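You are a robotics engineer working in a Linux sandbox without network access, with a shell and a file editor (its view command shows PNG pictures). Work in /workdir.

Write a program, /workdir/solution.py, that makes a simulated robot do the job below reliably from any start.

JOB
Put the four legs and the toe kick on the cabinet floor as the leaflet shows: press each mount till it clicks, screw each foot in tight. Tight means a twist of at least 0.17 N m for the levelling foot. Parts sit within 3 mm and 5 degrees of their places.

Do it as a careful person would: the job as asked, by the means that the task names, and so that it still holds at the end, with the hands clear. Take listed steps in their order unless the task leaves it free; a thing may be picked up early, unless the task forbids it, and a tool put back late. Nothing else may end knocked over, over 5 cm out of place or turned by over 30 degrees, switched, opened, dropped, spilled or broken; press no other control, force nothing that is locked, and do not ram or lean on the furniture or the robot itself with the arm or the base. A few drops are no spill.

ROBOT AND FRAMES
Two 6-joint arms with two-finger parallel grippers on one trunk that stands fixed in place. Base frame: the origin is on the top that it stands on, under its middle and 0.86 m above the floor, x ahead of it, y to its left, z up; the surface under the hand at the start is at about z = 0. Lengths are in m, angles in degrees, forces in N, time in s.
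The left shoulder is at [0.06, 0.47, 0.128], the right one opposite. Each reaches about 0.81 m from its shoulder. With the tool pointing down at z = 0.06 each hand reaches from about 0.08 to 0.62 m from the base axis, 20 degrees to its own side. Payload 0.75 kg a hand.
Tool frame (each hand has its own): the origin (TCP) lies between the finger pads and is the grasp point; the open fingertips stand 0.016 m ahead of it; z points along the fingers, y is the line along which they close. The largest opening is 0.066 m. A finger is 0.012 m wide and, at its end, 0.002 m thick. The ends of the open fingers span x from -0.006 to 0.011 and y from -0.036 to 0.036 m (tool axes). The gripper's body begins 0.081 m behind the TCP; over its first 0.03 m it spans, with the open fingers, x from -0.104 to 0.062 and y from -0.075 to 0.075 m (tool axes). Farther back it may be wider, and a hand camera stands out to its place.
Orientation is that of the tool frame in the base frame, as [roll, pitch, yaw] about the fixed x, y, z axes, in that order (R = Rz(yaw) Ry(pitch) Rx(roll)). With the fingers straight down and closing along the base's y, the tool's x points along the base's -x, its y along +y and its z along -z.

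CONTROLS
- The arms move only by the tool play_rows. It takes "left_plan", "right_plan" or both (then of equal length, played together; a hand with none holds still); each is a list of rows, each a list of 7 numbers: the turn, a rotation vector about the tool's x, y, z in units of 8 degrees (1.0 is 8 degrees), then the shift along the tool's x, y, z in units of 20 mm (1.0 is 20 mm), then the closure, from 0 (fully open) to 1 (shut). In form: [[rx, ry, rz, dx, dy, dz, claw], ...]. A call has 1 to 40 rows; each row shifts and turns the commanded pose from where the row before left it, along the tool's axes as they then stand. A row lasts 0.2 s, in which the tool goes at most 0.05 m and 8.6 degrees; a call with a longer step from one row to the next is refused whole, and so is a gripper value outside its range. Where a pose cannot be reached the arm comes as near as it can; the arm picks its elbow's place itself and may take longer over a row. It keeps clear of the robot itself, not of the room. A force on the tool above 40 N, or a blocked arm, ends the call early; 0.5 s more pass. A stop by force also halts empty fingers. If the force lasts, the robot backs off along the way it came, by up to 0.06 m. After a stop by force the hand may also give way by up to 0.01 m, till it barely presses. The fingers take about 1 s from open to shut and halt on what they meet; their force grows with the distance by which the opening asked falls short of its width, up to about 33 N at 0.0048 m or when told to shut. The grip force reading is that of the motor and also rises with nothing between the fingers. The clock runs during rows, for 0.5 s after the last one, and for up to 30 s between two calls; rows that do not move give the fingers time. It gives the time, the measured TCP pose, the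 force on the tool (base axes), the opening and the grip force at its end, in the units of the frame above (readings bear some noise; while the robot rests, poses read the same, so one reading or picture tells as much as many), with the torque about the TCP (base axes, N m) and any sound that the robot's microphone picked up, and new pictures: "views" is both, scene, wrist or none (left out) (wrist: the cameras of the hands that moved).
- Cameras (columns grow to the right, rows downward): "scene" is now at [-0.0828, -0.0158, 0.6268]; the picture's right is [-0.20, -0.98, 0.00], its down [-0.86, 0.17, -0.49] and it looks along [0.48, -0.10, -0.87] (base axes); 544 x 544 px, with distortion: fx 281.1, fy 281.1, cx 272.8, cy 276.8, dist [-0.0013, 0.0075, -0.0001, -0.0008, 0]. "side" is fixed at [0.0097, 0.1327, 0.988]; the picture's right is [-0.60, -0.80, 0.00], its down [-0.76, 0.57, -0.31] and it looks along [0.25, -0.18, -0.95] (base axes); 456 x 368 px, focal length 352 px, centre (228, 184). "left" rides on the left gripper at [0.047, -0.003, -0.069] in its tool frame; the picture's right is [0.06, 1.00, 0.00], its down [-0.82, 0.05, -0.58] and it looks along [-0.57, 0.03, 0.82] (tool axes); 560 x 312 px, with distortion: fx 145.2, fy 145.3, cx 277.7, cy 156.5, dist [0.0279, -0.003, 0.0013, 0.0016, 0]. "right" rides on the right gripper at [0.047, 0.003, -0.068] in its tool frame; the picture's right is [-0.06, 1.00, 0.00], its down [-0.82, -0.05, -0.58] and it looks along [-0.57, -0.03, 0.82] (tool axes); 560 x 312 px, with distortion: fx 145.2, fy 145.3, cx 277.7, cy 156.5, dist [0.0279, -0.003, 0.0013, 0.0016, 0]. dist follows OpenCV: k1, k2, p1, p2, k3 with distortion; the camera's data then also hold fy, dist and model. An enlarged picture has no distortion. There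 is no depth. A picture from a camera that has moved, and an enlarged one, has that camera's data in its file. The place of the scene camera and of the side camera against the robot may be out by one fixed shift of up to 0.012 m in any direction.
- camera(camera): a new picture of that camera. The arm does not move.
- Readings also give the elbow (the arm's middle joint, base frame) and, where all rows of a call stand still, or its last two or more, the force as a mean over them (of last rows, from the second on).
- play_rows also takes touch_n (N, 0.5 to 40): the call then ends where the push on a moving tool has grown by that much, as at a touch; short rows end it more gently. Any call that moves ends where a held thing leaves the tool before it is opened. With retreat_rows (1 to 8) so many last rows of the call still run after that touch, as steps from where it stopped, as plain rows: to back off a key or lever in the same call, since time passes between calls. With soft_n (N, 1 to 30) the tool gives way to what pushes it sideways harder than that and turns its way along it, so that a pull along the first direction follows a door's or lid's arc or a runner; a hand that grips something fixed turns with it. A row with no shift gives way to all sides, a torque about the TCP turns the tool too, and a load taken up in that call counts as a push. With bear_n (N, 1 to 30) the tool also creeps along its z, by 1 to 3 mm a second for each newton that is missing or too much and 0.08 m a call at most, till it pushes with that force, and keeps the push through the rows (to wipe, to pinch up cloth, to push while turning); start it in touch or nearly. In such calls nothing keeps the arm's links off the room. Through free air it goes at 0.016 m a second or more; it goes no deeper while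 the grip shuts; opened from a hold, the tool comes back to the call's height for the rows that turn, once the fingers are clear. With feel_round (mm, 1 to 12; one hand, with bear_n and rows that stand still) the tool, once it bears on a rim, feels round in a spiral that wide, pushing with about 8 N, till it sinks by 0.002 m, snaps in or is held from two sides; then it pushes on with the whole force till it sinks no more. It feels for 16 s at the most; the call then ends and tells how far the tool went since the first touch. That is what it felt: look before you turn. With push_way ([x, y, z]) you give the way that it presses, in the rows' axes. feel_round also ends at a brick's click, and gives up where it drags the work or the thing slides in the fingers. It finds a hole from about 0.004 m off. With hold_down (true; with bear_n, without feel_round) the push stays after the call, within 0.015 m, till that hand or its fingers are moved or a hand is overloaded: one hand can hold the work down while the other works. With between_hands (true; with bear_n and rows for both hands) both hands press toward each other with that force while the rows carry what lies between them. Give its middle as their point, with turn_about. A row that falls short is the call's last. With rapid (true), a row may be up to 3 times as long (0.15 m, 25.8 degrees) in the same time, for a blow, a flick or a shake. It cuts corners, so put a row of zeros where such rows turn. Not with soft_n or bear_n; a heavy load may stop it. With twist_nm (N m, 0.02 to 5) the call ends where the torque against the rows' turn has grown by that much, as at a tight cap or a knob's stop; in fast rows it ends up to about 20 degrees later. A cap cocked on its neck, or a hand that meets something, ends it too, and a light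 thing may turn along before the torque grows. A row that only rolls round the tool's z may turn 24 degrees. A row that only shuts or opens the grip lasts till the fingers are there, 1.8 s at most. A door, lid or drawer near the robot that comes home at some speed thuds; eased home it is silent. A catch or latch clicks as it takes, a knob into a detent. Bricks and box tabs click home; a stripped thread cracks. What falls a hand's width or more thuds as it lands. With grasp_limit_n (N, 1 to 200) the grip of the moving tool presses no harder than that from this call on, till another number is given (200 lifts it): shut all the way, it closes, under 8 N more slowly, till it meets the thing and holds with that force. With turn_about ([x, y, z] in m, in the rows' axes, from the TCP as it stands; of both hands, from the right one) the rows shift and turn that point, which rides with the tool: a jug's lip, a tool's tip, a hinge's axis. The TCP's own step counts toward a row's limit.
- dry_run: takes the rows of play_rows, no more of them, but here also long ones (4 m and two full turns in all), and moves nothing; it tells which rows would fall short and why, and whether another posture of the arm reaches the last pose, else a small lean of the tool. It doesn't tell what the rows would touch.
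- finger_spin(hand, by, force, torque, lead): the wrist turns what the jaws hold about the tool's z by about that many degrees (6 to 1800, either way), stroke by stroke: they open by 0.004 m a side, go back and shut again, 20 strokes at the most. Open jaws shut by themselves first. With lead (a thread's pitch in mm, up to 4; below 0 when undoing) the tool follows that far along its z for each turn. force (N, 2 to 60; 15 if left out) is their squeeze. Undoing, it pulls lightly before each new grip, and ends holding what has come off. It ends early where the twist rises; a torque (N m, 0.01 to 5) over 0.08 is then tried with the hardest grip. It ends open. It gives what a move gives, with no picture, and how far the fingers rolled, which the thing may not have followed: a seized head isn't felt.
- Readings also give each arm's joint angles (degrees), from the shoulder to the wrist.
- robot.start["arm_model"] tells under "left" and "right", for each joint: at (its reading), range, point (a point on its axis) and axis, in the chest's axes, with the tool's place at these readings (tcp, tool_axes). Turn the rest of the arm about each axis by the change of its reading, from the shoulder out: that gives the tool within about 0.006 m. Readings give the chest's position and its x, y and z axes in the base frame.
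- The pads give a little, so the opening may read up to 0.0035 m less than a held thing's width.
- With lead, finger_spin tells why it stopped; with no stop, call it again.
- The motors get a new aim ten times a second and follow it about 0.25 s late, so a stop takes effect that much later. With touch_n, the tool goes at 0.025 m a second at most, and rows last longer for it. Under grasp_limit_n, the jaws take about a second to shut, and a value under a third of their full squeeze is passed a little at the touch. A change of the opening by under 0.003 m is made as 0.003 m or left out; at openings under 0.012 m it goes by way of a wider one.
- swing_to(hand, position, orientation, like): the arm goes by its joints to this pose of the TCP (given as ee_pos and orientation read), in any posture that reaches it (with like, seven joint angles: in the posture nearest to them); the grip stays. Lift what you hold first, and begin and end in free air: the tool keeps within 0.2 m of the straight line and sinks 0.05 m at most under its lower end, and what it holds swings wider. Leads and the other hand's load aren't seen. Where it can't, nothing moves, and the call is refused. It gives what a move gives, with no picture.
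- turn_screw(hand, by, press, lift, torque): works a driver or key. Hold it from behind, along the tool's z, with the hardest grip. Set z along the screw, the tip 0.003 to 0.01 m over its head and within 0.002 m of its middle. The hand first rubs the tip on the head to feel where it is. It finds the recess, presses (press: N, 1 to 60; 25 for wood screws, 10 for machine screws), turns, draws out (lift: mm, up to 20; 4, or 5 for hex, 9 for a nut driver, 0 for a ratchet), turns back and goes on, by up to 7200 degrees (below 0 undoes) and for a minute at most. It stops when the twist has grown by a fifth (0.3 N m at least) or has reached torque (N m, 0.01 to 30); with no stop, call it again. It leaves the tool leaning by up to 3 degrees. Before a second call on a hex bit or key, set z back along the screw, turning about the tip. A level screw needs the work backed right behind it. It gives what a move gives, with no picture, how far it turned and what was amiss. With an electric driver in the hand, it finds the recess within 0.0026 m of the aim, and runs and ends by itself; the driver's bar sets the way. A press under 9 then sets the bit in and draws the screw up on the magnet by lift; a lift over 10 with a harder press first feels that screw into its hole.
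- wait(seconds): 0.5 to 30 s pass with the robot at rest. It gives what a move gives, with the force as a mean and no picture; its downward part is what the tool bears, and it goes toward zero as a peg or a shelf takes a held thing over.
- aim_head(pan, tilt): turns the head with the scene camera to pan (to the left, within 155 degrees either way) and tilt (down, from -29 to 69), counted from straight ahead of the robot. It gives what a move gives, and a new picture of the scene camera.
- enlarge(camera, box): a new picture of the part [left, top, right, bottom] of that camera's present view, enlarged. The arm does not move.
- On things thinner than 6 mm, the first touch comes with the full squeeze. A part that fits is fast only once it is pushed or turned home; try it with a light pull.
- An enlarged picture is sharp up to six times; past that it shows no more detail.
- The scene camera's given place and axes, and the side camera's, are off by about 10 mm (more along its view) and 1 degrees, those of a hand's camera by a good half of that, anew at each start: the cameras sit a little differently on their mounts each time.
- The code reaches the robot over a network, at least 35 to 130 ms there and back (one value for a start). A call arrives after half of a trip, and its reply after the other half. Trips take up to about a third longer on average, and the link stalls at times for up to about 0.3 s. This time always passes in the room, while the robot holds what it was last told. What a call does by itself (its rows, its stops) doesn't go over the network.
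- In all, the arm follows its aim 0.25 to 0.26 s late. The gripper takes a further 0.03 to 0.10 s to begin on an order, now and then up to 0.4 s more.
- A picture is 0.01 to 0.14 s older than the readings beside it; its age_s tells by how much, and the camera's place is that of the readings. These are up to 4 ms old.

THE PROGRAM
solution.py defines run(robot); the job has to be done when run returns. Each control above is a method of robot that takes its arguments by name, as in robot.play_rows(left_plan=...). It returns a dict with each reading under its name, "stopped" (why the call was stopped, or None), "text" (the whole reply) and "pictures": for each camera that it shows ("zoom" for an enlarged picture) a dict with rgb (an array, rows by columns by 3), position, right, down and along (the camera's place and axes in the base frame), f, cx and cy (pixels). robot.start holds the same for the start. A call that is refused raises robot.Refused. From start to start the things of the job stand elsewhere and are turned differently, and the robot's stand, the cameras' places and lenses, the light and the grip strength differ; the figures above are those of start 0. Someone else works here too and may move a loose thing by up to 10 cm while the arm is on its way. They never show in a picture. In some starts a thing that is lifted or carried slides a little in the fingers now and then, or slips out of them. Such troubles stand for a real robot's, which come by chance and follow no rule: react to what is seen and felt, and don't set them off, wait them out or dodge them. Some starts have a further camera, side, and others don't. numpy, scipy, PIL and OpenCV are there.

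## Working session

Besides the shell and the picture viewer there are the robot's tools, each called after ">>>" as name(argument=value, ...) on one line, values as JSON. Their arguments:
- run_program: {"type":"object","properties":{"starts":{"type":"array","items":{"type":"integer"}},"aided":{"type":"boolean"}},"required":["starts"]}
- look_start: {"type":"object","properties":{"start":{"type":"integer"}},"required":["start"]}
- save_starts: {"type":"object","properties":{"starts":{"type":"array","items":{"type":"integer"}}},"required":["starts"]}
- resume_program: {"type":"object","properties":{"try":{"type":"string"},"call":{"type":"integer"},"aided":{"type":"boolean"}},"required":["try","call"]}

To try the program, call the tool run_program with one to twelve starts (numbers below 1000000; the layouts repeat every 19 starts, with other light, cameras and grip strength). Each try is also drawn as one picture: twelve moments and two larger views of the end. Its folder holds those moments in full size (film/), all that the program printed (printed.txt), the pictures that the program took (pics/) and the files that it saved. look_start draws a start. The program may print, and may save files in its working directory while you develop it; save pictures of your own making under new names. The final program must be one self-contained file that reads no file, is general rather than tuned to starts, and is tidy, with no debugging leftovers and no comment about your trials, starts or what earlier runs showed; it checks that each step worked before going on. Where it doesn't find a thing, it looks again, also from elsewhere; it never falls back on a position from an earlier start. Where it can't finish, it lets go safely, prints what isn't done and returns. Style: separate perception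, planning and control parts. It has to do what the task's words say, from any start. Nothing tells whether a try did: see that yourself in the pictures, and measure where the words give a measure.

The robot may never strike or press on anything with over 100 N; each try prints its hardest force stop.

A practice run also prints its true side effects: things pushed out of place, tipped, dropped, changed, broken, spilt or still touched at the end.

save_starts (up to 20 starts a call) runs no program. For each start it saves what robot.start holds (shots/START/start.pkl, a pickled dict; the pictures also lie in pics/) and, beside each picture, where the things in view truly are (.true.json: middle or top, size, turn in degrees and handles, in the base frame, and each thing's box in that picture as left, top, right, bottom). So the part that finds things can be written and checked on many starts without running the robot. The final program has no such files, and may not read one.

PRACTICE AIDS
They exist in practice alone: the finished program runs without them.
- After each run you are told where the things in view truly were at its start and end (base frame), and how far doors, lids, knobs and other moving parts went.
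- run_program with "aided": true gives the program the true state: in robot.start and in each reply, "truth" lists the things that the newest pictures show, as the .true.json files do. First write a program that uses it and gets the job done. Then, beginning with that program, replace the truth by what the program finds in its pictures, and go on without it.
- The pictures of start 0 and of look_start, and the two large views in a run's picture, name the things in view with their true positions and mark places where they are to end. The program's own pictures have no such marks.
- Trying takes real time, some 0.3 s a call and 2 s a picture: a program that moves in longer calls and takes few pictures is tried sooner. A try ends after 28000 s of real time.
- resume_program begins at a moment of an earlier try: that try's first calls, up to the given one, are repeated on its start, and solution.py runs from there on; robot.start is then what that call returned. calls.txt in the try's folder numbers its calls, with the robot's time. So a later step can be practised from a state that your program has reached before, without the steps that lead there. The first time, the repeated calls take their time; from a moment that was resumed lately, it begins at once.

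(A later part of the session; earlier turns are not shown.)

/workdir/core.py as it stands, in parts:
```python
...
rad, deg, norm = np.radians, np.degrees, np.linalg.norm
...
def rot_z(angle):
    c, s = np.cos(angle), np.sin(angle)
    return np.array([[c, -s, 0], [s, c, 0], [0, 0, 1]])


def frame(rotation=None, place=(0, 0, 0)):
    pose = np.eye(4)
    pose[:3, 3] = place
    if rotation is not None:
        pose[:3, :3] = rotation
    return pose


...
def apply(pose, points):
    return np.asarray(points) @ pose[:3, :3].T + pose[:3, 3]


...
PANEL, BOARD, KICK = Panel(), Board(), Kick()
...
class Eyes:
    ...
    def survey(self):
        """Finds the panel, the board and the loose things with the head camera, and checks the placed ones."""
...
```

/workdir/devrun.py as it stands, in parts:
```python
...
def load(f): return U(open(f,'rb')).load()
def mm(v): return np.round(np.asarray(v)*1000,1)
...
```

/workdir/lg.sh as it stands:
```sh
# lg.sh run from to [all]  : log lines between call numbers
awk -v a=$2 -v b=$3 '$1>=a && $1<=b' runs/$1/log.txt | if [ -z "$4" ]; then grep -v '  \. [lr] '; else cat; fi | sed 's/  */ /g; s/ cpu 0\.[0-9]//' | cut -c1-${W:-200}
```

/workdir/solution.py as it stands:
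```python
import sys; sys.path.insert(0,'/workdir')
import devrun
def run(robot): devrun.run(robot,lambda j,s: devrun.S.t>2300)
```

View /workdir/runs/031_start15/ov/0631_survey.jpg

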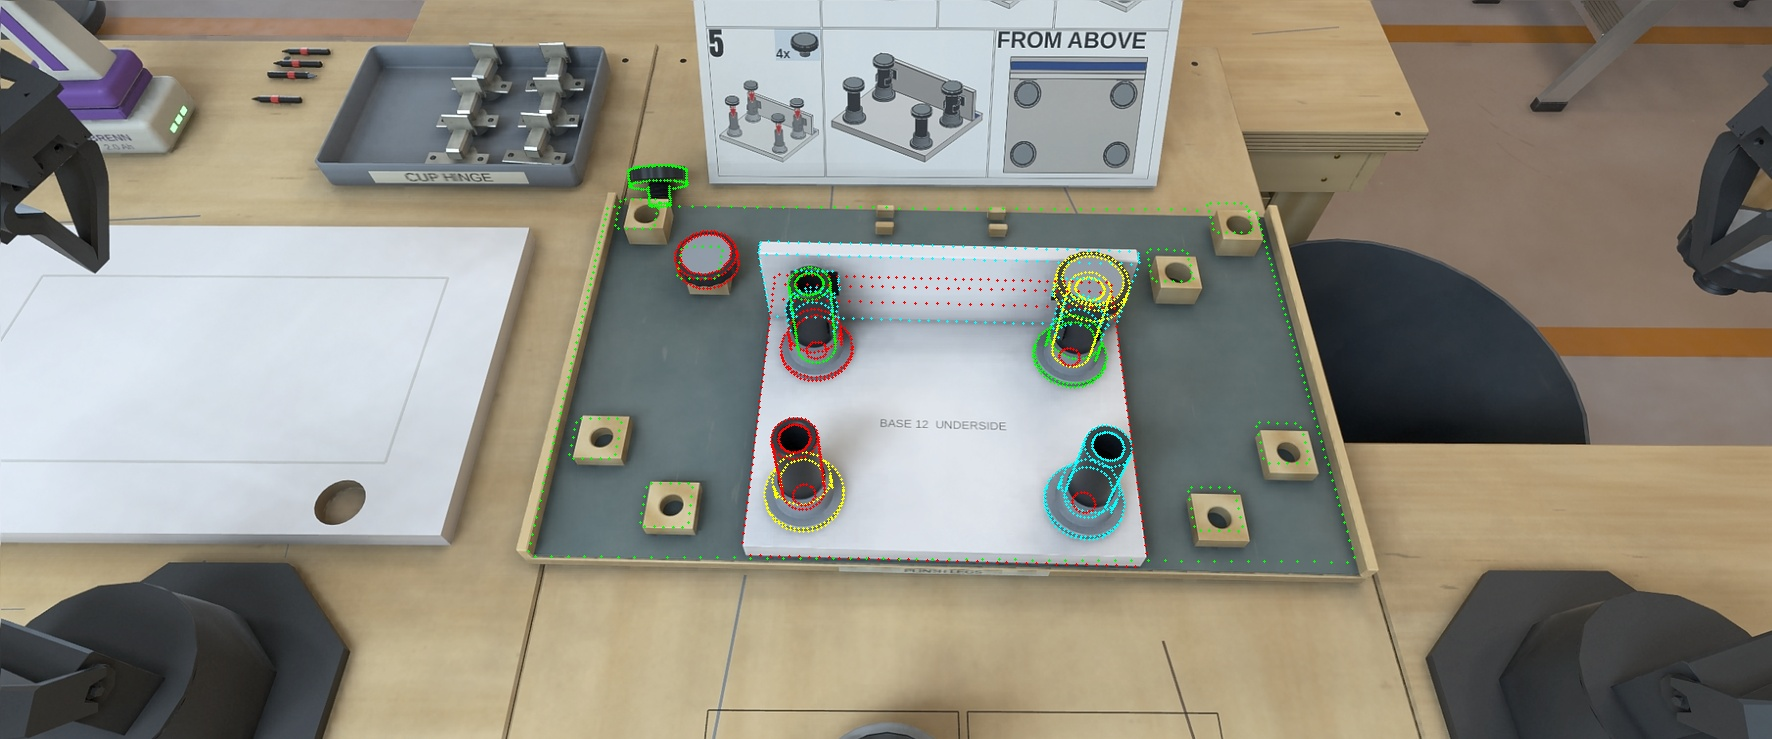

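```bash
cd /workdir; W=230 sh lg.sh 031_start15 775 850 all | grep -v 'relax\|grip\|push' | cut -c1-170 | tail -75
```

```text
 787 950.7 == STEP foot home 11 placed 12
 787 950.7 screw_in foot3 
 787 950.7 plan stroke [left -2.88 330]
 788 959.8 . l 40 [192.5 62.9 227.9] 0.3° q6 -163 F [ 0.4 1.7 -2.3] tz -0.13 gap 65.6 
 789 960.9 . l 3 [192.1 62.5 228.1] 0.3° q6 -165 F [ 2.5 -5.8 1.4] tz -0.06 gap 65.6 
 789 960.9 check_seat left foot3 
 790 960.9 LOC at_panel panel share 1.00/33 at [267.8 -39.9 32. ] tilt 0.0 d [-0.2 0.3 0. ] 0.0° TRUE [285. -40. 23.] tilt 0 yaw -91.0 err [-17.2 0.1 0. ]
 791 960.9 LOC at_placed foot share 0.75/87 at [191.5 62.8 123.1] tilt 0.3 d [-0.1 0.9 0.4] 0.3° TRUE [208. 62. 123.] tilt 1 yaw -119.0 err [-16.5 0.8 0.1]
 792 962.8 . l 5 [191.5 64.2 163.9] 0.8° q6 -165 F [0.7 0.1 3.4] tz -0.07 gap 65.6 
 792 962.8 close_in left [191.5 62.8 145.1]/0°/-86 0.025 
 792 962.8 approach [191.5 62.8 145.1]/0°/-86 [-0.0, 0.0, 0.025] 3 0.001 
 793 963.7 . l 2 [191.6 63.5 161.9] 0.1° q6 -165 F [ 4.3 -9.1 2.1] tz -0.1 gap 65.6 
 794 964.7 . l 2 [192.4 60.7 153.1] 0.0° q6 -165 F [-0.4 -1.5 3.1] tz -0.06 gap 65.6 
 795 965.6 . l 2 [191.3 63.1 144.7] 0.2° q6 -165 F [ 4.3 -8.5 1.1] tz -0.02 gap 65.6 
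 796 967.1 . l 1 [191. 63.3 145. ] 0.1° q6 -165 F [ 2.5 -5.1 -0.6] tz 0.01 gap 49.9 
 797 968.6 . l 5 [190.8 63.5 145.1] 0.2° q6 -165 F [ 1.6 -3.5 10. ] tz -0.03 gap 49.9 
 798 972.8 . l 18 [190.7 64. 142.4] 0.3° q6 164 F [ 3.3 -7.1 7.8] tz 0.14 gap 49.9 
 799 973.8 . l 2 [190.6 64. 142.5] 0.3° q6 164 F [ 2.8 -3.9 -0.1] tz 0.0 gap 49.9 
 800 974.7 . l 1 [190.5 64.3 142.5] 0.2° q6 164 F [ 1.3 -3.7 -1.1] tz -0.04 gap 65.9 
 801 978.5 . l 16 [189.7 64.9 142.9] 0.1° q6 -165 F [-1.1 4.1 -3.4] tz -0.1 gap 65.9 
 802 978.5 LOC at_placed foot share 0.75/84 at [190.8 63.8 120.3] tilt 0.8 d [-0.8 2. -2.8] 0.8° TRUE [208. 63. 121.] tilt 1 yaw -88.0 err [-17.2 0.8 -0.7]
 803 979.7 . l 2 [190.3 62.8 144.8] 0.5° q6 -165 F [-2.6 5.4 -1.8] tz -0.02 gap 65.9 
 804 980.6 . l 2 [190.9 63.3 143.9] 0.5° q6 -165 F [ 0.7 -2.1 2. ] tz -0.09 gap 65.9 
 805 982.3 . l 1 [191.3 63.9 143.7] 0.4° q6 -165 F [ 1.5 -4.2 6.9] tz -0.15 gap 50.6 
 806 983.8 . l 5 [191.4 64. 143.3] 0.5° q6 -165 F [ 0.3 -1.2 16.3] tz -0.2 gap 50.6 
 807 988.0 . l 18 [191.3 63.3 140.6] 0.4° q6 164 F [-1. -0.7 13.2] tz 0.14 gap 50.6 
 808 989.0 . l 2 [191.1 63.2 140.8] 0.4° q6 164 F [-0.6 4.1 -4.1] tz -0.06 gap 50.6 
 809 989.9 . l 1 [190.9 62.6 141. ] 0.5° q6 164 F [ 2. -3.8 0. ] tz -0.01 gap 65.6 
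 810 993.7 . l 16 [190.6 62.8 141.4] 0.4° q6 -165 F [ 1. -1.4 -0.5] tz -0.06 gap 65.6 
 811 993.7 LOC at_placed foot share 0.73/83 at [191. 63.1 117.5] tilt 0.2 d [-0.6 1.3 -2.8] 0.2° TRUE [208. 62. 118.] tilt 0 yaw -57.0 err [-17. 1.1 -0.5]
 812 995.5 . l 1 [190.5 63.1 141.3] 0.4° q6 -165 F [-0.7 2.1 -0.3] tz 0.01 gap 50.2 
 813 997.1 . l 5 [190.7 63.2 141.1] 0.5° q6 -165 F [-1.4 1.5 11.7] tz 0.08 gap 50.2 
 814 1001.2 . l 18 [191. 62.5 138.4] 0.4° q6 165 F [ 1.2 -3.8 11.5] tz 0.13 gap 50.2 
 815 1002.2 . l 2 [190.9 62.5 138.5] 0.5° q6 165 F [-1.1 5.4 -0.4] tz -0.03 gap 50.2 
 816 1003.1 . l 1 [190.7 62.9 138.8] 0.3° q6 165 F [-1.2 4.5 -2.7] tz -0.1 gap 65.9 
 817 1006.9 . l 16 [190.5 62.4 139.3] 0.4° q6 -165 F [-1.6 3.7 -3.3] tz -0.07 gap 65.9 
 818 1006.9 LOC at_placed foot share 0.69/78 at [190.8 62.3 114.8] tilt 0.3 d [-0.8 0.4 -2.7] 0.3° TRUE [208. 62. 115.] tilt 0 yaw -27.0 err [-17.2 0.3 -0.2]
 819 1008.1 . l 2 [191. 61.6 139.4] 0.6° q6 -165 F [-1.5 3.6 -0.4] tz -0.05 gap 65.9 
 820 1009.0 . l 2 [190.6 61.5 139.4] 0.7° q6 -165 F [-0.5 0.8 2.1] tz -0.01 gap 65.9 
 821 1010.0 . l 2 [190.1 62.8 137.7] 0.5° q6 -165 F [-0.1 -0.1 2.5] tz -0.08 gap 65.9 
 822 1011.5 . l 1 [190.4 63.1 137.5] 0.5° q6 -165 F [ 1. -2. 4.3] tz 0.04 gap 50.2 
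 823 1013.0 . l 5 [190.9 61. 136.7] 1.1° q6 -165 F [-0.2 1.1 25.1] tz -0.04 gap 50.1 
 824 1019.4 . l 19 [190.8 60.5 135. ] 1.1° q6 25 F [-3.1 6.6 21.2] tz 0.2 gap 50.1 
 825 1020.3 . l 2 [190.5 60.6 135.4] 1.1° q6 25 F [-2.6 5.9 -3.3] tz -0.05 gap 50.1 
 826 1021.3 . l 1 [190.8 60.5 136.1] 1.1° q6 25 F [-2.2 5.8 -4. ] tz -0.09 gap 65.9 
 827 1023.8 . l 10 [190.5 58.8 136. ] 1.4° q6 -165 F [ 2.1 -4.9 1. ] tz -0.14 gap 65.9 
 828 1023.8 LOC at_placed foot share 0.73/82 at [190.6 61.8 113.8] tilt 0.9 d [-0.9 -0.1 -1. ] 0.9° TRUE [207. 61. 114.] tilt 1 yaw 143.0 err [-16.4 0.8 -0.2]
 829 1025.0 . l 2 [191. 62.9 136.7] 0.2° q6 -165 F [-1.4 6. -1.3] tz -0.04 gap 65.9 
 830 1025.9 . l 2 [191.1 62.6 137. ] 0.2° q6 -165 F [-2.9 7.4 -2.6] tz -0.05 gap 65.9 
 831 1027.6 . l 1 [190.9 62. 137.9] 0.2° q6 -165 F [0.5 3. 1.9] tz -0.1 gap 50.6 
 832 1029.1 . l 5 [191.4 58.8 137.7] 0.7° q6 -165 F [-1.3 6.3 23. ] tz -0.12 gap 50.6 
 833 1030.3 . l 11 [190.7 58.3 138.3] 0.8° q6 -153 F [-0.2 1.7 0.5] tz -0.26 gap 50.4 stopped in row 3 (left hand): the torque grew by the amount asked; the commanded pos
 834 1031.2 . l 2 [190.7 58.4 138.3] 0.8° q6 -153 F [-1.2 1.2 0.6] tz -0.13 gap 50.4 
 835 1032.2 . l 1 [191. 57.4 137.5] 1.2° q6 -153 F [ 2.2 -4.5 2.5] tz -0.11 gap 65.9 
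 836 1033.1 . l 2 [190.8 57.9 137.5] 0.9° q6 -165 F [ 0.9 -2.6 -0.2] tz -0.06 gap 65.9 
 837 1033.1 LOC at_placed foot share 0.45/51 at [190.1 59.9 113.2] tilt 0.5 d [-1.4 -2. -0.6] 0.5° TRUE [207. 58. 115.] tilt 3 yaw 131.0 err [-16.9 1.9 -1.8]
 837 1033.1 LOC at_placed foot share 0.78/87 at [190.3 59. 114.2] tilt 4.0 d [-1.3 -2.8 0.4] 4.0° TRUE [207. 58. 115.] tilt 3 yaw 131.0 err [-16.7 1. -0.8]
 838 1034.5 . l 2 [191.6 60.2 136.7] 0.3° q6 -165 F [-3. 7.3 -1. ] tz 0.0 gap 65.9 
 839 1035.5 . l 2 [191.7 59.1 135.8] 0.3° q6 -165 F [-2.3 8.3 -0.9] tz -0.07 gap 65.9 
 840 1036.4 . l 2 [189.7 58.5 135.8] 0.3° q6 -165 F [ 2.9 -6.7 0.6] tz -0.06 gap 65.9 
 841 1037.9 . l 1 [189.9 58.9 134.7] 0.3° q6 -165 F [ 3.4 -7.1 1.6] tz -0.04 gap 50.2 
 842 1039.4 . l 5 [189.9 57.6 134.3] 0.3° q6 -165 F [ 1. 2.6 20.4] tz -0.07 gap 50.2 
 843 1040.5 . l 6 [189.6 58. 134.6] 0.1° q6 -156 F [ 0.3 3.2 -0.3] tz -0.22 gap 50.2 stopped in row 3 (left hand): the torque grew by the amount asked; the commanded pose
 844 1041.5 . l 2 [189.6 58. 134.6] 0.2° q6 -157 F [-0.7 3. -0.1] tz -0.18 gap 50.2 
 845 1042.4 . l 1 [189.9 57.2 134.6] 0.4° q6 -157 F [ 0.9 -1.2 1. ] tz -0.12 gap 65.9 
 846 1043.3 . l 2 [190. 57.4 134.6] 0.3° q6 -165 F [ 0.1 -1.1 -0.5] tz -0.08 gap 65.9 
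 847 1043.3 LOC at_placed foot share 0.37/42 at [189.5 60.2 112.9] tilt 0.4 d [-2.1 -1.6 -1.3] 0.4° TRUE [207. 58. 115.] tilt 3 yaw 122.0 err [-17.5 2.2 -2.1]
 847 1043.3 LOC at_placed foot share 0.49/55 at [189.8 60.2 112.7] tilt 4.6 d [-1.8 -1.6 -1.5] 4.6° TRUE [207. 58. 115.] tilt 3 yaw 122.0 err [-17.2 2.2 -2.3]
 847 1043.3 !! TROUBLE the foot is not in its seat
 847 1043.3 back_off 
 848 1044.8 . l 2 [190.3 56.7 134.1] 0.7° q6 -165 F [ 2.1 -5.4 1.7] tz -0.1 gap 65.9 
 848 1044.8 withdraw left [-0.0, 0.001, 0.05] 
 849 1046.7 . l 7 [189.5 58.3 183.9] 0.4° q6 -166 F [ 0.4 -0.1 -3.9] tz -0.1 gap 65.9 
 849 1046.7 take_stock foot 
 850 1054.1 . l 34 [222.9 429. 278.5] 3.0° q6 2 F [ 3.5 -2.6 3.7] tz 0.07 gap 65.9 
```

```bash
cd /workdir; cat > tr.py <<'EOF'
# tr.py RUN x y a b : truth of things near (x,y) over calls a..b
import devrun,glob,sys,numpy as np
from devrun import *
run,x,y,a,b=sys.argv[1],*map(float,sys.argv[2:6]); last=None
for f in sorted(glob.glob('runs/%s/ov/*.pkl'%run)):
    n=int(f.split('/')[-1][:4])
    if a<=n<=b:
        T=load(f)['truth'] or []
        s=' | '.join('%s %s t%s y%s'%(t['name'].split()[-1],mm(t['centre']),t['tilt'],t['yaw']) for t in T if 'panel' in t['name'] or norm(np.array(t['centre'][:2])-[x,y])<.03)
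        if s!=last: print(n,s)
        last=s
EOF
python tr.py 031_start15 .207 .06 780 990
```

```text
782 panel [285. -40.  23.] t0 y-91.0 | tube [208.  62.  78.] t1 y-125.0 | mount [208.  62.  41.] t0 y-142.0 | foot [208.  62. 123.] t1 y-119.0
802 panel [285. -40.  23.] t0 y-91.0 | tube [207.  63.  78.] t1 y-127.0 | mount [208.  62.  41.] t0 y-142.0 | foot [208.  63. 121.] t1 y-88.0
811 panel [285. -40.  23.] t0 y-92.0 | tube [208.  62.  78.] t0 y-127.0 | mount [208.  62.  41.] t0 y-142.0 | foot [208.  62. 118.] t0 y-57.0
818 panel [285. -40.  23.] t0 y-92.0 | tube [207.  62.  78.] t0 y-128.0 | mount [208.  62.  41.] t0 y-142.0 | foot [208.  62. 115.] t0 y-27.0
828 panel [285. -40.  23.] t0 y-92.0 | tube [208.  61.  78.] t1 y127.0 | mount [208.  62.  41.] t0 y-165.0 | foot [207.  61. 114.] t1 y143.0
837 panel [285. -40.  23.] t0 y-91.0 | tube [207.  60.  79.] t3 y124.0 | mount [208.  62.  41.] t0 y-166.0 | foot [207.  58. 115.] t3 y131.0
847 panel [285. -40.  23.] t0 y-91.0 | tube [207.  60.  79.] t3 y116.0 | mount [208.  62.  41.] t0 y-166.0 | foot [207.  58. 115.] t3 y122.0
873 panel [285. -41.  23.] t0 y-91.0 | tube [208.  60.  79.] t4 y108.0 | mount [208.  61.  41.] t0 y-166.0 | foot [208.  57. 115.] t4 y116.0
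```

```bash
cd /workdir; cat > final.py <<'EOF'
# final.py RUN... : errors of the parts in the panel's frame from the last truth of an aided run
import devrun,glob,sys,numpy as np
from devrun import *
def errors(T):
    p=[t for t in T if 'panel' in t['name']][0]; out=[]
    best=None
    for turn in (0,180):
      for s in (1,):
        P=frame(rot_z(rad(p['yaw']+turn)),np.array(p['centre'])+[0,0,.009]); H=apply(P,PANEL.HOLES)
        e=sum(min(norm(H[:,:2]-t['centre'][:2],axis=1)) for t in T if 'mount' in t['name'])
        if best is None or e<best[0]: best=e,H
    H=best[1]; M=[t for t in T if 'mount' in t['name']]
    for k in range(4):
        m=min(M,key=lambda t:norm(H[k,:2]-t['centre'][:2])); s='h%d'%k
        for name,z in (('mount',.041),('tube',.078),('foot',.114)):
            L=[t for t in T if name in t['name']]
            t=min(L,key=lambda t:norm(H[k,:2]-t['centre'][:2])) if L else None
            if t: s+=' %.0f/%.0f/%d°'%(1000*norm(np.array(t['centre'][:2])-(H[k,:2] if name=='mount' else m['centre'][:2])),1000*(t['centre'][2]-z),t['tilt'])
        out.append(s)
    k=[t for t in T if 'kick' in t['name']]
    if k: out.append('kick z%.0f %d° dyaw %d'%(1000*(k[0]['centre'][2]-.072),k[0]['tilt'],(k[0]['yaw']-p['yaw']+90)%180-90))
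    return ' | '.join(out)
if __name__=='__main__':
  for run in sys.argv[1:]:
    f=sorted(glob.glob('runs/%s/ov/*survey.pkl'%run))[-1]; print(run,f[-15:-11],errors(load(f)['truth']))
EOF
python final.py 031_start{3,4,5,8,10,12,13,17,6} 029_start{0,11,2,7}; tail -3 runs/031_start3/log.txt | cut -c1-200
```

```text
031_start3 0903 h0 0/0/0° 0/0/0° 0/0/0° | h1 0/0/0° 0/0/0° 0/0/0° | h2 1/0/0° 1/0/1° 1/1/1° | h3 1/0/0° 1/0/0° 1/0/0° | kick z0 0° dyaw 0
031_start4 0942 h0 0/0/0° 0/0/0° 0/0/0° | h1 0/0/0° 0/0/0° 0/0/0° | h2 1/0/0° 1/0/0° 1/0/0° | h3 1/0/0° 0/0/0° 0/0/0° | kick z0 0° dyaw 0
031_start5 0929 h0 0/0/0° 1/0/0° 1/0/0° | h1 1/0/0° 0/0/0° 0/0/0° | h2 0/0/0° 0/0/0° 0/0/0° | h3 2/0/0° 0/0/0° 0/0/0° | kick z0 0° dyaw 0
031_start8 0874 h0 0/0/0° 0/0/0° 0/0/0° | h1 0/0/0° 1/0/0° 1/0/0° | h2 1/0/0° 0/0/0° 0/0/0° | h3 1/0/0° 0/0/0° 0/0/0° | kick z0 0° dyaw 0
031_start10 1091 h0 1/0/0° 1/0/0° 1/0/0° | h1 1/0/0° 0/0/0° 0/0/0° | h2 0/0/0° 1/1/1° 2/1/1° | h3 0/0/0° 0/0/0° 0/0/0° | kick z0 0° dyaw 0
031_start12 0893 h0 0/0/0° 0/0/1° 1/1/1° | h1 0/0/0° 0/0/0° 0/0/0° | h2 0/0/0° 0/0/0° 0/0/0° | h3 0/0/0° 0/0/1° 0/0/1° | kick z0 0° dyaw 0
031_start13 0978 h0 1/0/0° 0/0/0° 0/0/0° | h1 0/0/0° 0/0/0° 0/0/0° | h2 1/0/0° 0/0/0° 0/0/0° | h3 0/0/0° 0/0/0° 0/0/0° | kick z0 0° dyaw 0
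031_start17 1028 h0 1/-1/0° 1/0/0° 1/0/0° | h1 1/-1/0° 1/0/0° 1/0/0° | h2 2/-1/0° 1/0/0° 1/0/0° | h3 2/-1/0° 1/0/0° 1/0/0° | kick z0 0° dyaw 0
031_start6 0954 h0 1/0/0° 0/0/0° 0/0/0° | h1 1/0/0° 0/0/0° 0/0/0° | h2 1/0/0° 0/0/0° 125/0/0° | h3 1/0/0° 0/0/0° 0/0/0° | kick z0 0° dyaw 0
029_start0 1050 h0 1/0/0° 0/0/0° 0/0/0° | h1 1/0/0° 0/0/0° 0/0/0° | h2 0/0/0° 0/0/0° 0/0/0° | h3 1/0/0° 0/0/0° 0/0/0° | kick z0 0° dyaw 0
029_start11 1019 h0 1/0/0° 0/0/0° 0/0/0° | h1 0/0/0° 1/0/0° 1/0/0° | h2 1/0/0° 0/0/0° 0/0/0° | h3 0/0/0° 0/0/0° 0/0/0° | kick z0 0° dyaw 0
029_start2 1005 h0 0/0/0° 0/0/0° 0/0/0° | h1 0/0/0° 0/0/0° 0/0/0° | h2 1/0/0° 0/0/0° 0/0/0° | h3 1/0/0° 1/0/0° 1/0/0° | kick z0 0° dyaw 0
029_start7 0984 h0 1/0/0° 0/0/0° 0/0/0° | h1 1/0/0° 0/0/0° 0/0/0° | h2 1/0/0° 0/0/0° 0/0/0° | h3 1/0/0° 0/0/0° 0/0/0° | kick z0 0° dyaw 0
 903 1160.5   SEARCH cpu 0.0 panel [282.7  55.2  32. ]/179°/-88 TRUE [292.  61.  23.] tilt 0 yaw -90.0 err [-9.3 -5.8  0. ]
 903 1160.5 leave 
 903 1160.5 END cpu 78
```

```bash
cd /workdir; W=200 sh lg.sh 031_start6 835 905 | cut -c1-190 | grep -v 'SEAT\|lacks' | head -50; echo; grep -n TROUBLE runs/031_start9/log.txt | head -3;
```

```text
 835 1118.2 LOC at_placed foot share 0.78/91 at [193.4 130.4 114. ] tilt 0.1 d [ 0. 0.1 -0.5] 0.2° TRUE [203. 110. 114.] tilt 0 yaw -134.0 err [-9.6 20.4 -0. ]
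 835 1118.2 == STEP foot home 12 placed 12
 835 1118.2 pick [foot@[596. 383. 29.]/118°] [foot2] 
 835 1118.2 plan pick Move(10.0 left [592.5 370.6 34.6]/21°/-95 66 [foot@[596. 383. 29.]/118° foot@[-10. 0. 9.]/80°]) cpu 3.0
 837 1128.1 LOC at_loose foot share 0.63/72 at [603.1 385.1 30.2] tilt 124.0 d [7.5 2.5 1.1] 6.6° TRUE [328. 106. 114.] tilt 0 yaw -65.0 err [275.1 279.1 -83.8]
 837 1128.1 LOC at_loose foot share 0.53/60 at [614.9 389.3 30.8] tilt 111.9 d [11.8 4.2 0.6] 12.3° cpu 1.3 TRUE [328. 106. 114.] tilt 0 yaw -65.0 err [286.9 283.3 -83.2]
 837 1128.1 !! TROUBLE the foot is not where it was
 837 1128.1 back_off 
 837 1128.1 relax 
 838 1130.8 withdraw left [-0.01, -0.014, 0.047] 
 839 1132.6 take_stock foot 
 849 1138.9 LOC panel_in panel share 0.93/90 at [271.1 27.8 32. ] tilt 0.0 d [ 0.2 -0.6 0. ] 0.0° TRUE [280. 7. 23.] tilt 0 yaw -92.0 err [-8.9 20.8 0. ]
 849 1138.9 SEARCH cpu 5.0 panel [271.1 27.8 32. ]/179°/-91 TRUE [280. 7. 23.] tilt 0 yaw -92.0 err [-8.9 20.8 0. ]
 849 1138.9 foot@[574. 386. 29.]/121° q 0.32 TRUE [328. 106. 114.] tilt 0 yaw -65.0 err [246.2 280.5 -84.8]
 849 1138.9 == STEP foot home 12 placed 12
 849 1138.9 pick [foot@[574. 386. 29.]/121°] [foot2] 
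 849 1138.9 plan pick Move(11.5 left [576.6 374.2 34.2]/21°/-79 66 [foot@[574. 386. 29.]/121° foot@[-10. 0. 9.]/80°]) cpu 2.7
 851 1156.8 LOC at_loose foot share 0.56/63 at [568.9 387.4 27.8] tilt 131.7 d [-5.3 0.9 -1.3] 12.7° TRUE [328. 106. 114.] tilt 0 yaw -65.0 err [240.9 281.4 -86.2]
 851 1156.8 LOC at_loose foot share 0.66/58 at [568.5 388.9 27.2] tilt 134.0 d [-0.4 1.5 -0.7] 2.5° cpu 1.2 TRUE [328. 106. 114.] tilt 0 yaw -65.0 err [240.5 282.9 -86.8]
 851 1156.8 plan pick Move(13.5 left [564.4 376.1 28.8]/38°/-95 66 [foot@[568. 389. 27.]/134° foot@[-10. 0. 9.]/80°]) cpu 2.4
 853 1163.8 LOC at_loose foot share 0.70/78 at [577.5 390.6 36.5] tilt 128.6 d [8.9 1.6 9.3] 6.8° TRUE [328. 106. 114.] tilt 0 yaw -65.0 err [249.5 284.6 -77.5]
 853 1163.8 LOC at_loose foot share 0.57/64 at [570.6 392.2 28.5] tilt 142.4 d [-6.8 1.6 -8. ] 14.1° cpu 1.4 TRUE [328. 106. 114.] tilt 0 yaw -65.0 err [242.6 286.2 -85.5]
 853 1163.8 !! TROUBLE the foot is not where it was
 853 1163.8 back_off 
 853 1163.8 relax 
 854 1166.5 withdraw left [-0.018, -0.025, 0.039] 
 855 1168.5 take_stock foot 
 865 1175.7 LOC panel_in panel share 0.93/89 at [271.1 27.8 32. ] tilt 0.0 d [ 0. -0. 0.] 0.0° TRUE [280. 7. 23.] tilt 0 yaw -92.0 err [-8.9 20.8 0. ]
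 865 1175.7 SEARCH cpu 4.8 panel [271.1 27.8 32. ]/179°/-91 TRUE [280. 7. 23.] tilt 0 yaw -92.0 err [-8.9 20.8 0. ]
 875 1189.0 SEARCH cpu 4.4 panel [271.1 27.8 32. ]/179°/-91 TRUE [280. 7. 23.] tilt 0 yaw -92.0 err [-8.9 20.8 0. ]
 875 1189.0 foot@[ 6. -11. 25.]/81° q 0.40 TRUE [203. 110. 114.] tilt 0 yaw -134.0 err [-197. -121. -89.4]
 875 1189.0 == STEP foot home 12 placed 12
 875 1189.0 pick [foot@[ 6. -11. 25.]/81°] [foot2] 
 875 1189.0 plan pick Move(6.1 right [-14.1 -13.3 31.4]/61°/159 66 [foot@[ 6. -11. 25.]/81° foot@[-4. 0. 21.]/159°]) cpu 3.2
 877 1211.4 !! TROUBLE the right arm did not get where it should
 877 1211.4 back_off 
 877 1211.4 relax 
 878 1212.4 withdraw right [-0.037, 0.003, 0.034] 
 879 1213.2 take_stock foot 
 889 1220.9 LOC panel_in panel share 0.93/89 at [271.1 27.8 32. ] tilt 0.0 d [ 0. -0. 0.] 0.0° TRUE [280. 7. 23.] tilt 0 yaw -92.0 err [-8.9 20.8 0. ]
 889 1220.9 SEARCH panel [271.1 27.8 32. ]/179°/-91 TRUE [280. 7. 23.] tilt 0 yaw -92.0 err [-8.9 20.8 0. ]
 889 1220.9 foot@[ 6. -11. 25.]/81° q 0.40 TRUE [203. 110. 114.] tilt 0 yaw -134.0 err [-197. -121. -89.4]
 889 1220.9 == STEP foot home 12 placed 12
 889 1220.9 pick [foot@[ 6. -11. 25.]/81°] [foot2] 
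 889 1220.9 plan pick Move(7.7 right [-14.1 -13.3 31.4]/61°/159 66 [foot@[ 6. -11. 25.]/81° foot@[-4. 0. 21.]/159°]) cpu 3.2
 890 1233.5 !! TROUBLE the right arm did not get where it should
 890 1233.5 back_off 
 890 1233.5 relax 
 891 1234.5 withdraw right [-0.037, 0.003, 0.033] 
 892 1235.3 take_stock foot 

715: 449  542.1   !! TROUBLE the tube is not where it was
745: 463  561.0   !! TROUBLE the tube is not where it was
775: 477  580.6   !! TROUBLE the tube is not where it was
```

```bash
cd /workdir; grep -n 'SEARCH' -A13 runs/031_start6/log.txt | grep -v '  \. [lr]' | grep 'foot@\|SEARCH' | grep -v 'pick\|plan' | cut -c1-150 | head -40; ls runs/031_start6/ov/*survey.jpg
```

```text
5:  11    8.1   SEARCH cpu 13.0 panel [270.4  28.   32. ]/179°/-91 TRUE [279.   8.  23.] tilt 0 yaw -92.0 err [-8.6 20.   0. ]
11-  11    8.1       foot@[448. 242.  31.]/3° q 0.80 TRUE [457. 221.  31.] tilt 4 yaw -14.0 err [-9.5 20.7 -0.3]
14-  11    8.1       foot@[ 396. -173.   30.]/1° q 0.76 TRUE [ 401. -193.   32.] tilt 0 yaw -92.0 err [-5.4 20.2 -1.7]
17-  11    8.1       foot@[440. 359.  18.]/49° q 0.55 TRUE [452. 338.  17.] tilt 50 yaw -4.0 err [-11.6  20.7   0.7]
18-  11    8.1       foot@[ 488. -255.   29.]/50° q 0.42 TRUE [ 506. -282.   17.] tilt 50 yaw 16.0 err [-18.5  26.7  11.6]
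323: 212  275.3   SEARCH cpu 0.2 panel [270.3  27.6  32. ]/179°/-91 TRUE [279.   7.  23.] tilt 0 yaw -92.0 err [-8.7 20.6  0. ]
329- 212  275.3       foot@[447. 244.  31.]/4° q 0.80 TRUE [457. 223.  31.] tilt 4 yaw -14.0 err [-9.8 21.2 -0.3]
330- 212  275.3       foot@[ 396. -173.   30.]/1° q 0.75 TRUE [ 401. -193.   32.] tilt 0 yaw -92.0 err [-5.3 20.2 -1.7]
331- 212  275.3       foot@[440. 359.  18.]/49° q 0.53 TRUE [452. 338.  17.] tilt 50 yaw -4.0 err [-11.5  20.7   0.7]
332- 212  275.3       foot@[ 488. -255.   29.]/50° q 0.39 TRUE [ 506. -282.   17.] tilt 50 yaw 16.0 err [-18.4  26.6  11.6]
606: 400  468.0   SEARCH cpu 0.1 panel [270.7  27.5  32. ]/179°/-91 TRUE [279.   7.  23.] tilt 0 yaw -92.0 err [-8.3 20.5  0. ]
608- 400  468.0       foot@[447. 245.  31.]/4° q 0.78 TRUE [457. 224.  31.] tilt 4 yaw -14.0 err [-9.9 21.4 -0.3]
609- 400  468.0       foot@[ 396. -173.   30.]/1° q 0.75 TRUE [ 401. -193.   32.] tilt 0 yaw -92.0 err [-5.3 20.1 -1.7]
610- 400  468.0       foot@[441. 359.  18.]/49° q 0.54 TRUE [452. 338.  17.] tilt 50 yaw -4.0 err [-11.4  20.7   0.8]
611- 400  468.0       foot@[ 488. -255.   29.]/50° q 0.40 TRUE [ 506. -282.   17.] tilt 50 yaw 16.0 err [-18.5  26.6  11.6]
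737: 498  567.3   SEARCH cpu 0.1 panel [270.4  27.6  32. ]/179°/-91 TRUE [279.   7.  23.] tilt 0 yaw -92.0 err [-8.6 20.6  0. ]
738- 498  567.3       foot@[447. 246.  31.]/4° q 0.78 TRUE [457. 225.  31.] tilt 4 yaw -14.0 err [-10.   20.8  -0.3]
739- 498  567.3       foot@[ 396. -173.   30.]/1° q 0.72 TRUE [ 401. -193.   32.] tilt 0 yaw -92.0 err [-5.4 20.1 -1.7]
740- 498  567.3       foot@[440. 359.  18.]/49° q 0.53 TRUE [452. 338.  17.] tilt 50 yaw -4.0 err [-11.5  20.7   0.8]
741- 498  567.3       foot@[ 488. -255.   29.]/50° q 0.39 TRUE [ 506. -282.   17.] tilt 50 yaw 16.0 err [-18.3  26.6  11.6]
1111: 738  945.7   SEARCH cpu 9.3 panel [270.8  28.1  32. ]/179°/-91 TRUE [279.   8.  23.] tilt 0 yaw -92.0 err [-8.2 20.1  0. ]
1112- 738  945.7       foot@[440. 359.  18.]/49° q 0.54 TRUE [452. 338.  17.] tilt 50 yaw -4.0 err [-11.5  20.7   0.8]
1113- 738  945.7       foot@[596. 383.  29.]/118° q 0.33 TRUE [452. 338.  17.] tilt 50 yaw -4.0 err [143.6  44.6  12.2]
1296: 849 1138.9   SEARCH cpu 5.0 panel [271.1  27.8  32. ]/179°/-91 TRUE [280.   7.  23.] tilt 0 yaw -92.0 err [-8.9 20.8  0. ]
1297- 849 1138.9       foot@[574. 386.  29.]/121° q 0.32 TRUE [328. 106. 114.] tilt 0 yaw -65.0 err [246.2 280.5 -84.8]
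1327: 865 1175.7   SEARCH cpu 4.8 panel [271.1  27.8  32. ]/179°/-91 TRUE [280.   7.  23.] tilt 0 yaw -92.0 err [-8.9 20.8  0. ]
1329: 875 1189.0   SEARCH cpu 4.4 panel [271.1  27.8  32. ]/179°/-91 TRUE [280.   7.  23.] tilt 0 yaw -92.0 err [-8.9 20.8  0. ]
1330- 875 1189.0       foot@[  6. -11.  25.]/81° q 0.40 TRUE [203. 110. 114.] tilt 0 yaw -134.0 err [-197.  -121.   -89.4]
1355: 889 1220.9   SEARCH cpu 0.0 panel [271.1  27.8  32. ]/179°/-91 TRUE [280.   7.  23.] tilt 0 yaw -92.0 err [-8.9 20.8  0. ]
1356- 889 1220.9       foot@[  6. -11.  25.]/81° q 0.40 TRUE [203. 110. 114.] tilt 0 yaw -134.0 err [-197.  -121.   -89.4]
1380: 902 1242.5   SEARCH cpu 0.0 panel [271.1  27.8  32. ]/179°/-91 TRUE [280.   7.  23.] tilt 0 yaw -92.0 err [-8.9 20.8  0. ]
1381- 902 1242.5       foot@[  6. -11.  25.]/81° q 0.40 TRUE [203. 110. 114.] tilt 0 yaw -134.0 err [-197.  -121.   -89.4]
1405: 915 1263.6   SEARCH cpu 0.0 panel [271.1  27.8  32. ]/179°/-91 TRUE [280.   7.  23.] tilt 0 yaw -92.0 err [-8.9 20.8  0. ]
1406- 915 1263.6       foot@[  6. -11.  25.]/81° q 0.40 TRUE [203. 110. 114.] tilt 0 yaw -134.0 err [-197.  -121.   -89.4]
1430: 928 1285.2   SEARCH cpu 0.0 panel [271.1  27.8  32. ]/179°/-91 TRUE [280.   7.  23.] tilt 0 yaw -92.0 err [-8.9 20.8  0. ]
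1431- 928 1285.2       foot@[  6. -11.  25.]/81° q 0.40 TRUE [203. 110. 114.] tilt 0 yaw -134.0 err [-197.  -121.   -89.4]
1455: 941 1306.5   SEARCH cpu 0.0 panel [271.1  27.8  32. ]/179°/-91 TRUE [280.   7.  23.] tilt 0 yaw -92.0 err [-8.9 20.8  0. ]
1456- 941 1306.5       foot@[  6. -11.  25.]/81° q 0.40 TRUE [203. 110. 114.] tilt 0 yaw -134.0 err [-197.  -121.   -89.4]
1480: 954 1328.1   SEARCH cpu 0.0 panel [271.1  27.8  32. ]/179°/-91 TRUE [280.   7.  23.] tilt 0 yaw -92.0 err [-8.9 20.8  0. ]
1481- 954 1328.1       foot@[  6. -11.  25.]/81° q 0.40 TRUE [203. 110. 114.] tilt 0 yaw -134.0 err [-197.  -121.   -89.4]
runs/031_start6/ov/0011_survey.jpg
runs/031_start6/ov/0212_survey.jpg
runs/031_start6/ov/0400_survey.jpg
runs/031_start6/ov/0498_survey.jpg
runs/031_start6/ov/0738_survey.jpg
runs/031_start6/ov/0849_survey.jpg
runs/031_start6/ov/0865_survey.jpg
runs/031_start6/ov/0875_survey.jpg
runs/031_start6/ov/0889_survey.jpg
runs/031_start6/ov/0902_survey.jpg
runs/031_start6/ov/0915_survey.jpg
runs/031_start6/ov/0928_survey.jpg
runs/031_start6/ov/0941_survey.jpg
runs/031_start6/ov/0954_survey.jpg
```

View /workdir/runs/031_start6/ov/0849_survey.jpg

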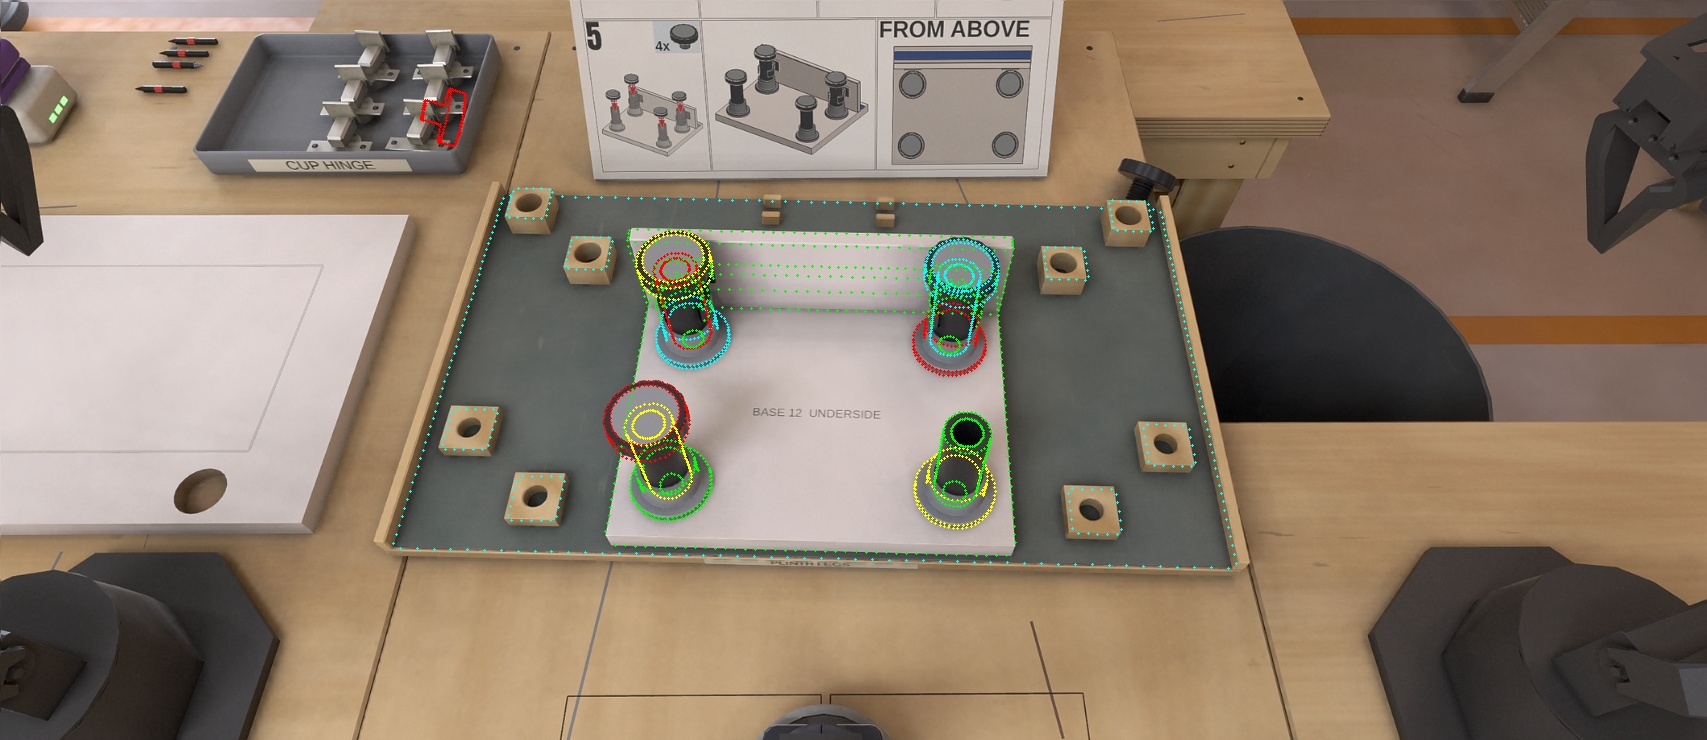

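```bash
cd /workdir; W=200 sh lg.sh 031_start6 715 738 | cut -c1-190 | grep -v 'SEAT\|lacks' | head -40; sed -n 175,264p src/20_shapes.py
```

```text
 716 913.9 relax 
 717 914.9 grip 0.066 
 720 917.0 LOC at_placed foot share 0.73/82 at [318. 127.3 114.3] tilt 0.0 d [ 0.9 -0.5 0.4] 0.1° TRUE [327. 106. 114.] tilt 0 yaw -64.0 err [-9. 21.3 0.3]
 720 917.0 withdraw left [0.0, 0.0, 0.05] 
 721 919.1 check_seat left foot1 
 722 919.1 LOC at_panel panel share 1.00/62 at [271.2 28.8 31.9] tilt 0.1 d [ 0.2 0.1 -0.1] 0.1° TRUE [279. 8. 23.] tilt 0 yaw -92.0 err [-7.8 20.8 -0.1]
 723 919.1 LOC at_placed foot share 0.75/87 at [318.1 127.4 114.1] tilt 0.2 d [ 0.5 -0.4 -0.1] 0.2° TRUE [327. 106. 114.] tilt 0 yaw -64.0 err [-8.9 21.4 0.1]
 723 919.1 == STEP foot home 11 placed 11
 723 919.1 pick [foot@[440. 359. 18.]/49° foot@[ 488. -255. 29.]/50°] [foot2 foot3] 
 723 919.1 plan pick Move(2.7 right [ 499.1 -264.7 44. ]/38°/-166 66 [foot@[ 488. -255. 29.]/50° foot@[ 4. 0. 21.]/159°]) cpu 2.4
 726 933.7 LOC at_loose foot share 0.28/32 at [ 481.9 -252.3 32.1] tilt 44.4 d [-5.7 3.1 3.5] 6.5° TRUE [ 506. -282. 17.] tilt 50 yaw 16.0 err [-24.1 29.7 15.1]
 726 933.7 LOC at_loose foot share 0.43/41 at [ 472.5 -264.3 32.5] tilt 58.9 d [ -9.4 -12. 0.4] 68.4° cpu 2.7 TRUE [ 506. -282. 17.] tilt 50 yaw 16.0 err [-33.5 17.7 15.5]
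 726 933.7 !! TROUBLE the foot is not where it was
 726 933.7 back_off 
 726 933.7 relax 
 727 938.1 withdraw right [0.02, -0.024, 0.039] 
 728 940.1 take_stock foot 
 738 945.7 LOC panel_in panel share 0.99/96 at [270.8 28.1 32. ] tilt 0.0 d [-0.4 -0.6 0. ] 0.0° TRUE [279. 8. 23.] tilt 0 yaw -92.0 err [-8.2 20.1 0. ]
 738 945.7 SEARCH cpu 9.3 panel [270.8 28.1 32. ]/179°/-91 TRUE [279. 8. 23.] tilt 0 yaw -92.0 err [-8.2 20.1 0. ]
 738 945.7 foot@[440. 359. 18.]/49° q 0.54 TRUE [452. 338. 17.] tilt 50 yaw -4.0 err [-11.5 20.7 0.8]
 738 945.7 foot@[596. 383. 29.]/118° q 0.33 TRUE [452. 338. 17.] tilt 50 yaw -4.0 err [143.6 44.6 12.2]
 738 945.7 == STEP foot home 11 placed 11
 738 945.7 pick [foot@[440. 359. 18.]/49° foot@[596. 383. 29.]/118°] [foot2 foot3] 
 738 945.7 plan pick Move(2.8 left [435.7 369.3 34.9]/20°/-80 66 [foot@[440. 359. 18.]/49° foot@[ 5. 0. 20.]/149°]) cpu 1.7
    """The kit board: origin in the middle of its mat, x toward the leaflet."""

    HALF = np.array([0.17, 0.3])
    RIM = 0.006
    HOLDERS = ((-0.132, 0.197, 0.012), (-0.078, 0.258, 0.012), (0.084, 0.197, 0.022), (0.138, 0.258, 0.022))

    def __init__(self):
        x, y = self.HALF
        pieces = [Block.box([-x, -y, -MAT_Z], [x, y, 0])]
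        lines = [(*side, 1) for side in outline(x - 0.003, y - self.RIM, 0, 50)]
        for side in (-1, 1):
            middle = side * (y - self.RIM / 2)
            pieces.append(Block.box([-x, middle - self.RIM / 2, 0], [x, middle + self.RIM / 2, 0.022]))
            for along, across, height in self.HOLDERS:
                place = np.array([along, side * across, 0])
                pieces.append(Block.box(place - [0.017, 0.017, 0], place + [0.017, 0.017, height]))
                lines += outline(0.017, 0.017, height, 5, place[:2])
        super().__init__('board', pieces, lines)

    def plan(self, x, y):
        beyond = np.maximum(abs(x) - self.HALF[0], abs(y) - self.HALF[1])
        return {MAT: 1.0 * (beyond < 0) - (beyond > 0) * (beyond < 0.03), WOOD: -0.5 * (beyond < -0.01)}


class Kick(Shape):
    """The toe kick: origin at half height between the clips' middles, y toward its board."""

    FACE, BACK, half = 0.031, 0.043, 0.04
    CLIP = (0.0025, 0.0165)

    def __init__(self):
        face, back, top = self.FACE, self.BACK, self.half
        pieces, lines, dark = [Block.box([-0.14, face, -top], [0.14, back, top])], [], []
        for y in (face, back):
            lines += [segment([-0.138, y, z], [0.138, y, z], 36) for z in (-top, top)]
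            lines += [segment([x, y, -0.038], [x, y, 0.038], 10) for x in (-0.14, 0.14)]
        lines += [segment([x, face, top], [x, back, top], 4) for x in (-0.14, 0.14)]
        for x in (-0.1, 0.1):
            pieces += [Ring(0.0192, *self.CLIP, 0.0156, (x, 0)),
                       Block.box([x - 0.007, 0.018, self.CLIP[0]], [x + 0.007, face, self.CLIP[1]]),
                       Block.box([x - 0.018, face - 0.0035, -0.002], [x + 0.018, face, 0.021])]
            lines += [circle(r, z, 20, (x, 0), -0.7, np.pi + 0.7) for r in (0.0156, 0.0192) for z in self.CLIP]
            lines += [segment([x - 0.016, y, z], [x + 0.016, y, z], 8) for y, z in ((face, 0.021), (face - 0.0035, -0.002))]
            lines += [segment([x + u, face - 0.002, 0], [x + u, face - 0.002, 0.019], 6) for u in (-0.018, 0.018)]
            dark.append(lattice(x + np.array([-0.012, 0, 0.012]), [face - 0.0035], [0.004, 0.018]))
        pale = np.r_[lattice([-0.13, -0.06, 0, 0.06, 0.13], [face, back], [-0.025, 0.01, 0.032]),
                     lattice([-0.11, -0.09, 0.09, 0.11], [back], [0, 0.008, 0.016])]
        white = lattice(np.linspace(-0.13, 0.13, 9), [(face + back) / 2], [top])
        super().__init__('toe kick', pieces, lines, {DARK: np.concatenate(dark), PALE: pale, WHITE: white})


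class Turned(Shape):
    """A round part, with its origin in its middle and z up as it is to be fitted."""

    def __init__(self, name, pieces, rims, skin, marks=()):
        super().__init__(name, pieces, [circle(r, z, int(12 + 1600 * r)) for r, z in rims] + list(marks), skin)
        self.half = max(piece.high for piece in pieces)
        self.sketches = [(self.edges(eye), self.spots(eye))
                         for eye in (0.7 * rot_y(a)[:, 2] for a in rad(np.arange(0, 181, 5)))]

    def sketch(self, pose, eye):
        eye = apply(inverse(pose), eye)
        return pose @ frame(rot_z(np.arctan2(eye[1], eye[0]))), *self.sketches[round(angle_between(eye, UP) / 5)]

    def contours(self, eye):
        lines, facing, away = [], np.arctan2(eye[1], eye[0]), norm(eye[:2])
        for piece in self.pieces:
            if away > 1.05 * piece.radius:
                for turn in (-1, 1):
                    a = facing + turn * np.arccos(piece.radius / away)
                    x, y = piece.radius * np.cos(a), piece.radius * np.sin(a)
                    count = int(2 + 400 * (piece.high - piece.low))
                    lines.append(segment([x, y, piece.low + 0.001], [x, y, piece.high - 0.001], count))
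        return lines


PANEL, BOARD, KICK = Panel(), Board(), Kick()
MOUNT = Turned('mount',
               [Ring(0.0075, -0.0195, -0.009), Ring(0.028, -0.0088, -0.0038), Ring(0.02, -0.0038, 0.0188, 0.0151)],
               [(0.0075, -0.0195), (0.028, -0.0088), (0.028, -0.0038), (0.02, 0.0188), (0.0151, 0.0173)],
               {GREY: rings((0.024, -0.0038), (0.024, -0.0088), (0.014, -0.0088), (0.02, 0.002), (0.02, 0.012),
                            (0.0175, 0.0188), (0.0075, -0.014))})
TUBE = Turned('tube', [Ring(0.0148, -0.0393, 0.038), Ring(0.0148, 0.036, 0.0393, 0.0101)],
              [(0.0148, -0.0393), (0.0148, 0.0393)],
              {DARK: rings(*((0.0148, z) for z in np.linspace(-0.032, 0.032, 6)), (0.004, 0.039), (0.004, -0.039))},
              [(*circle(0.01, 0.039, 56), 1)])
FOOT = Turned('foot', [Ring(0.009, -0.016, 0.002), Ring(0.0252, 0.002, 0.0147)],
              [(0.009, -0.016), (0.0252, 0.002), (0.0252, 0.0147), (0.0211, 0.016)],
              {DARK: rings((0.0252, 0.007), (0.0252, 0.011), (0.02, 0.002), (0.013, 0.002), (0.009, -0.006)),
               GREY: rings((0.017, 0.016), (0.009, 0.016))})
```

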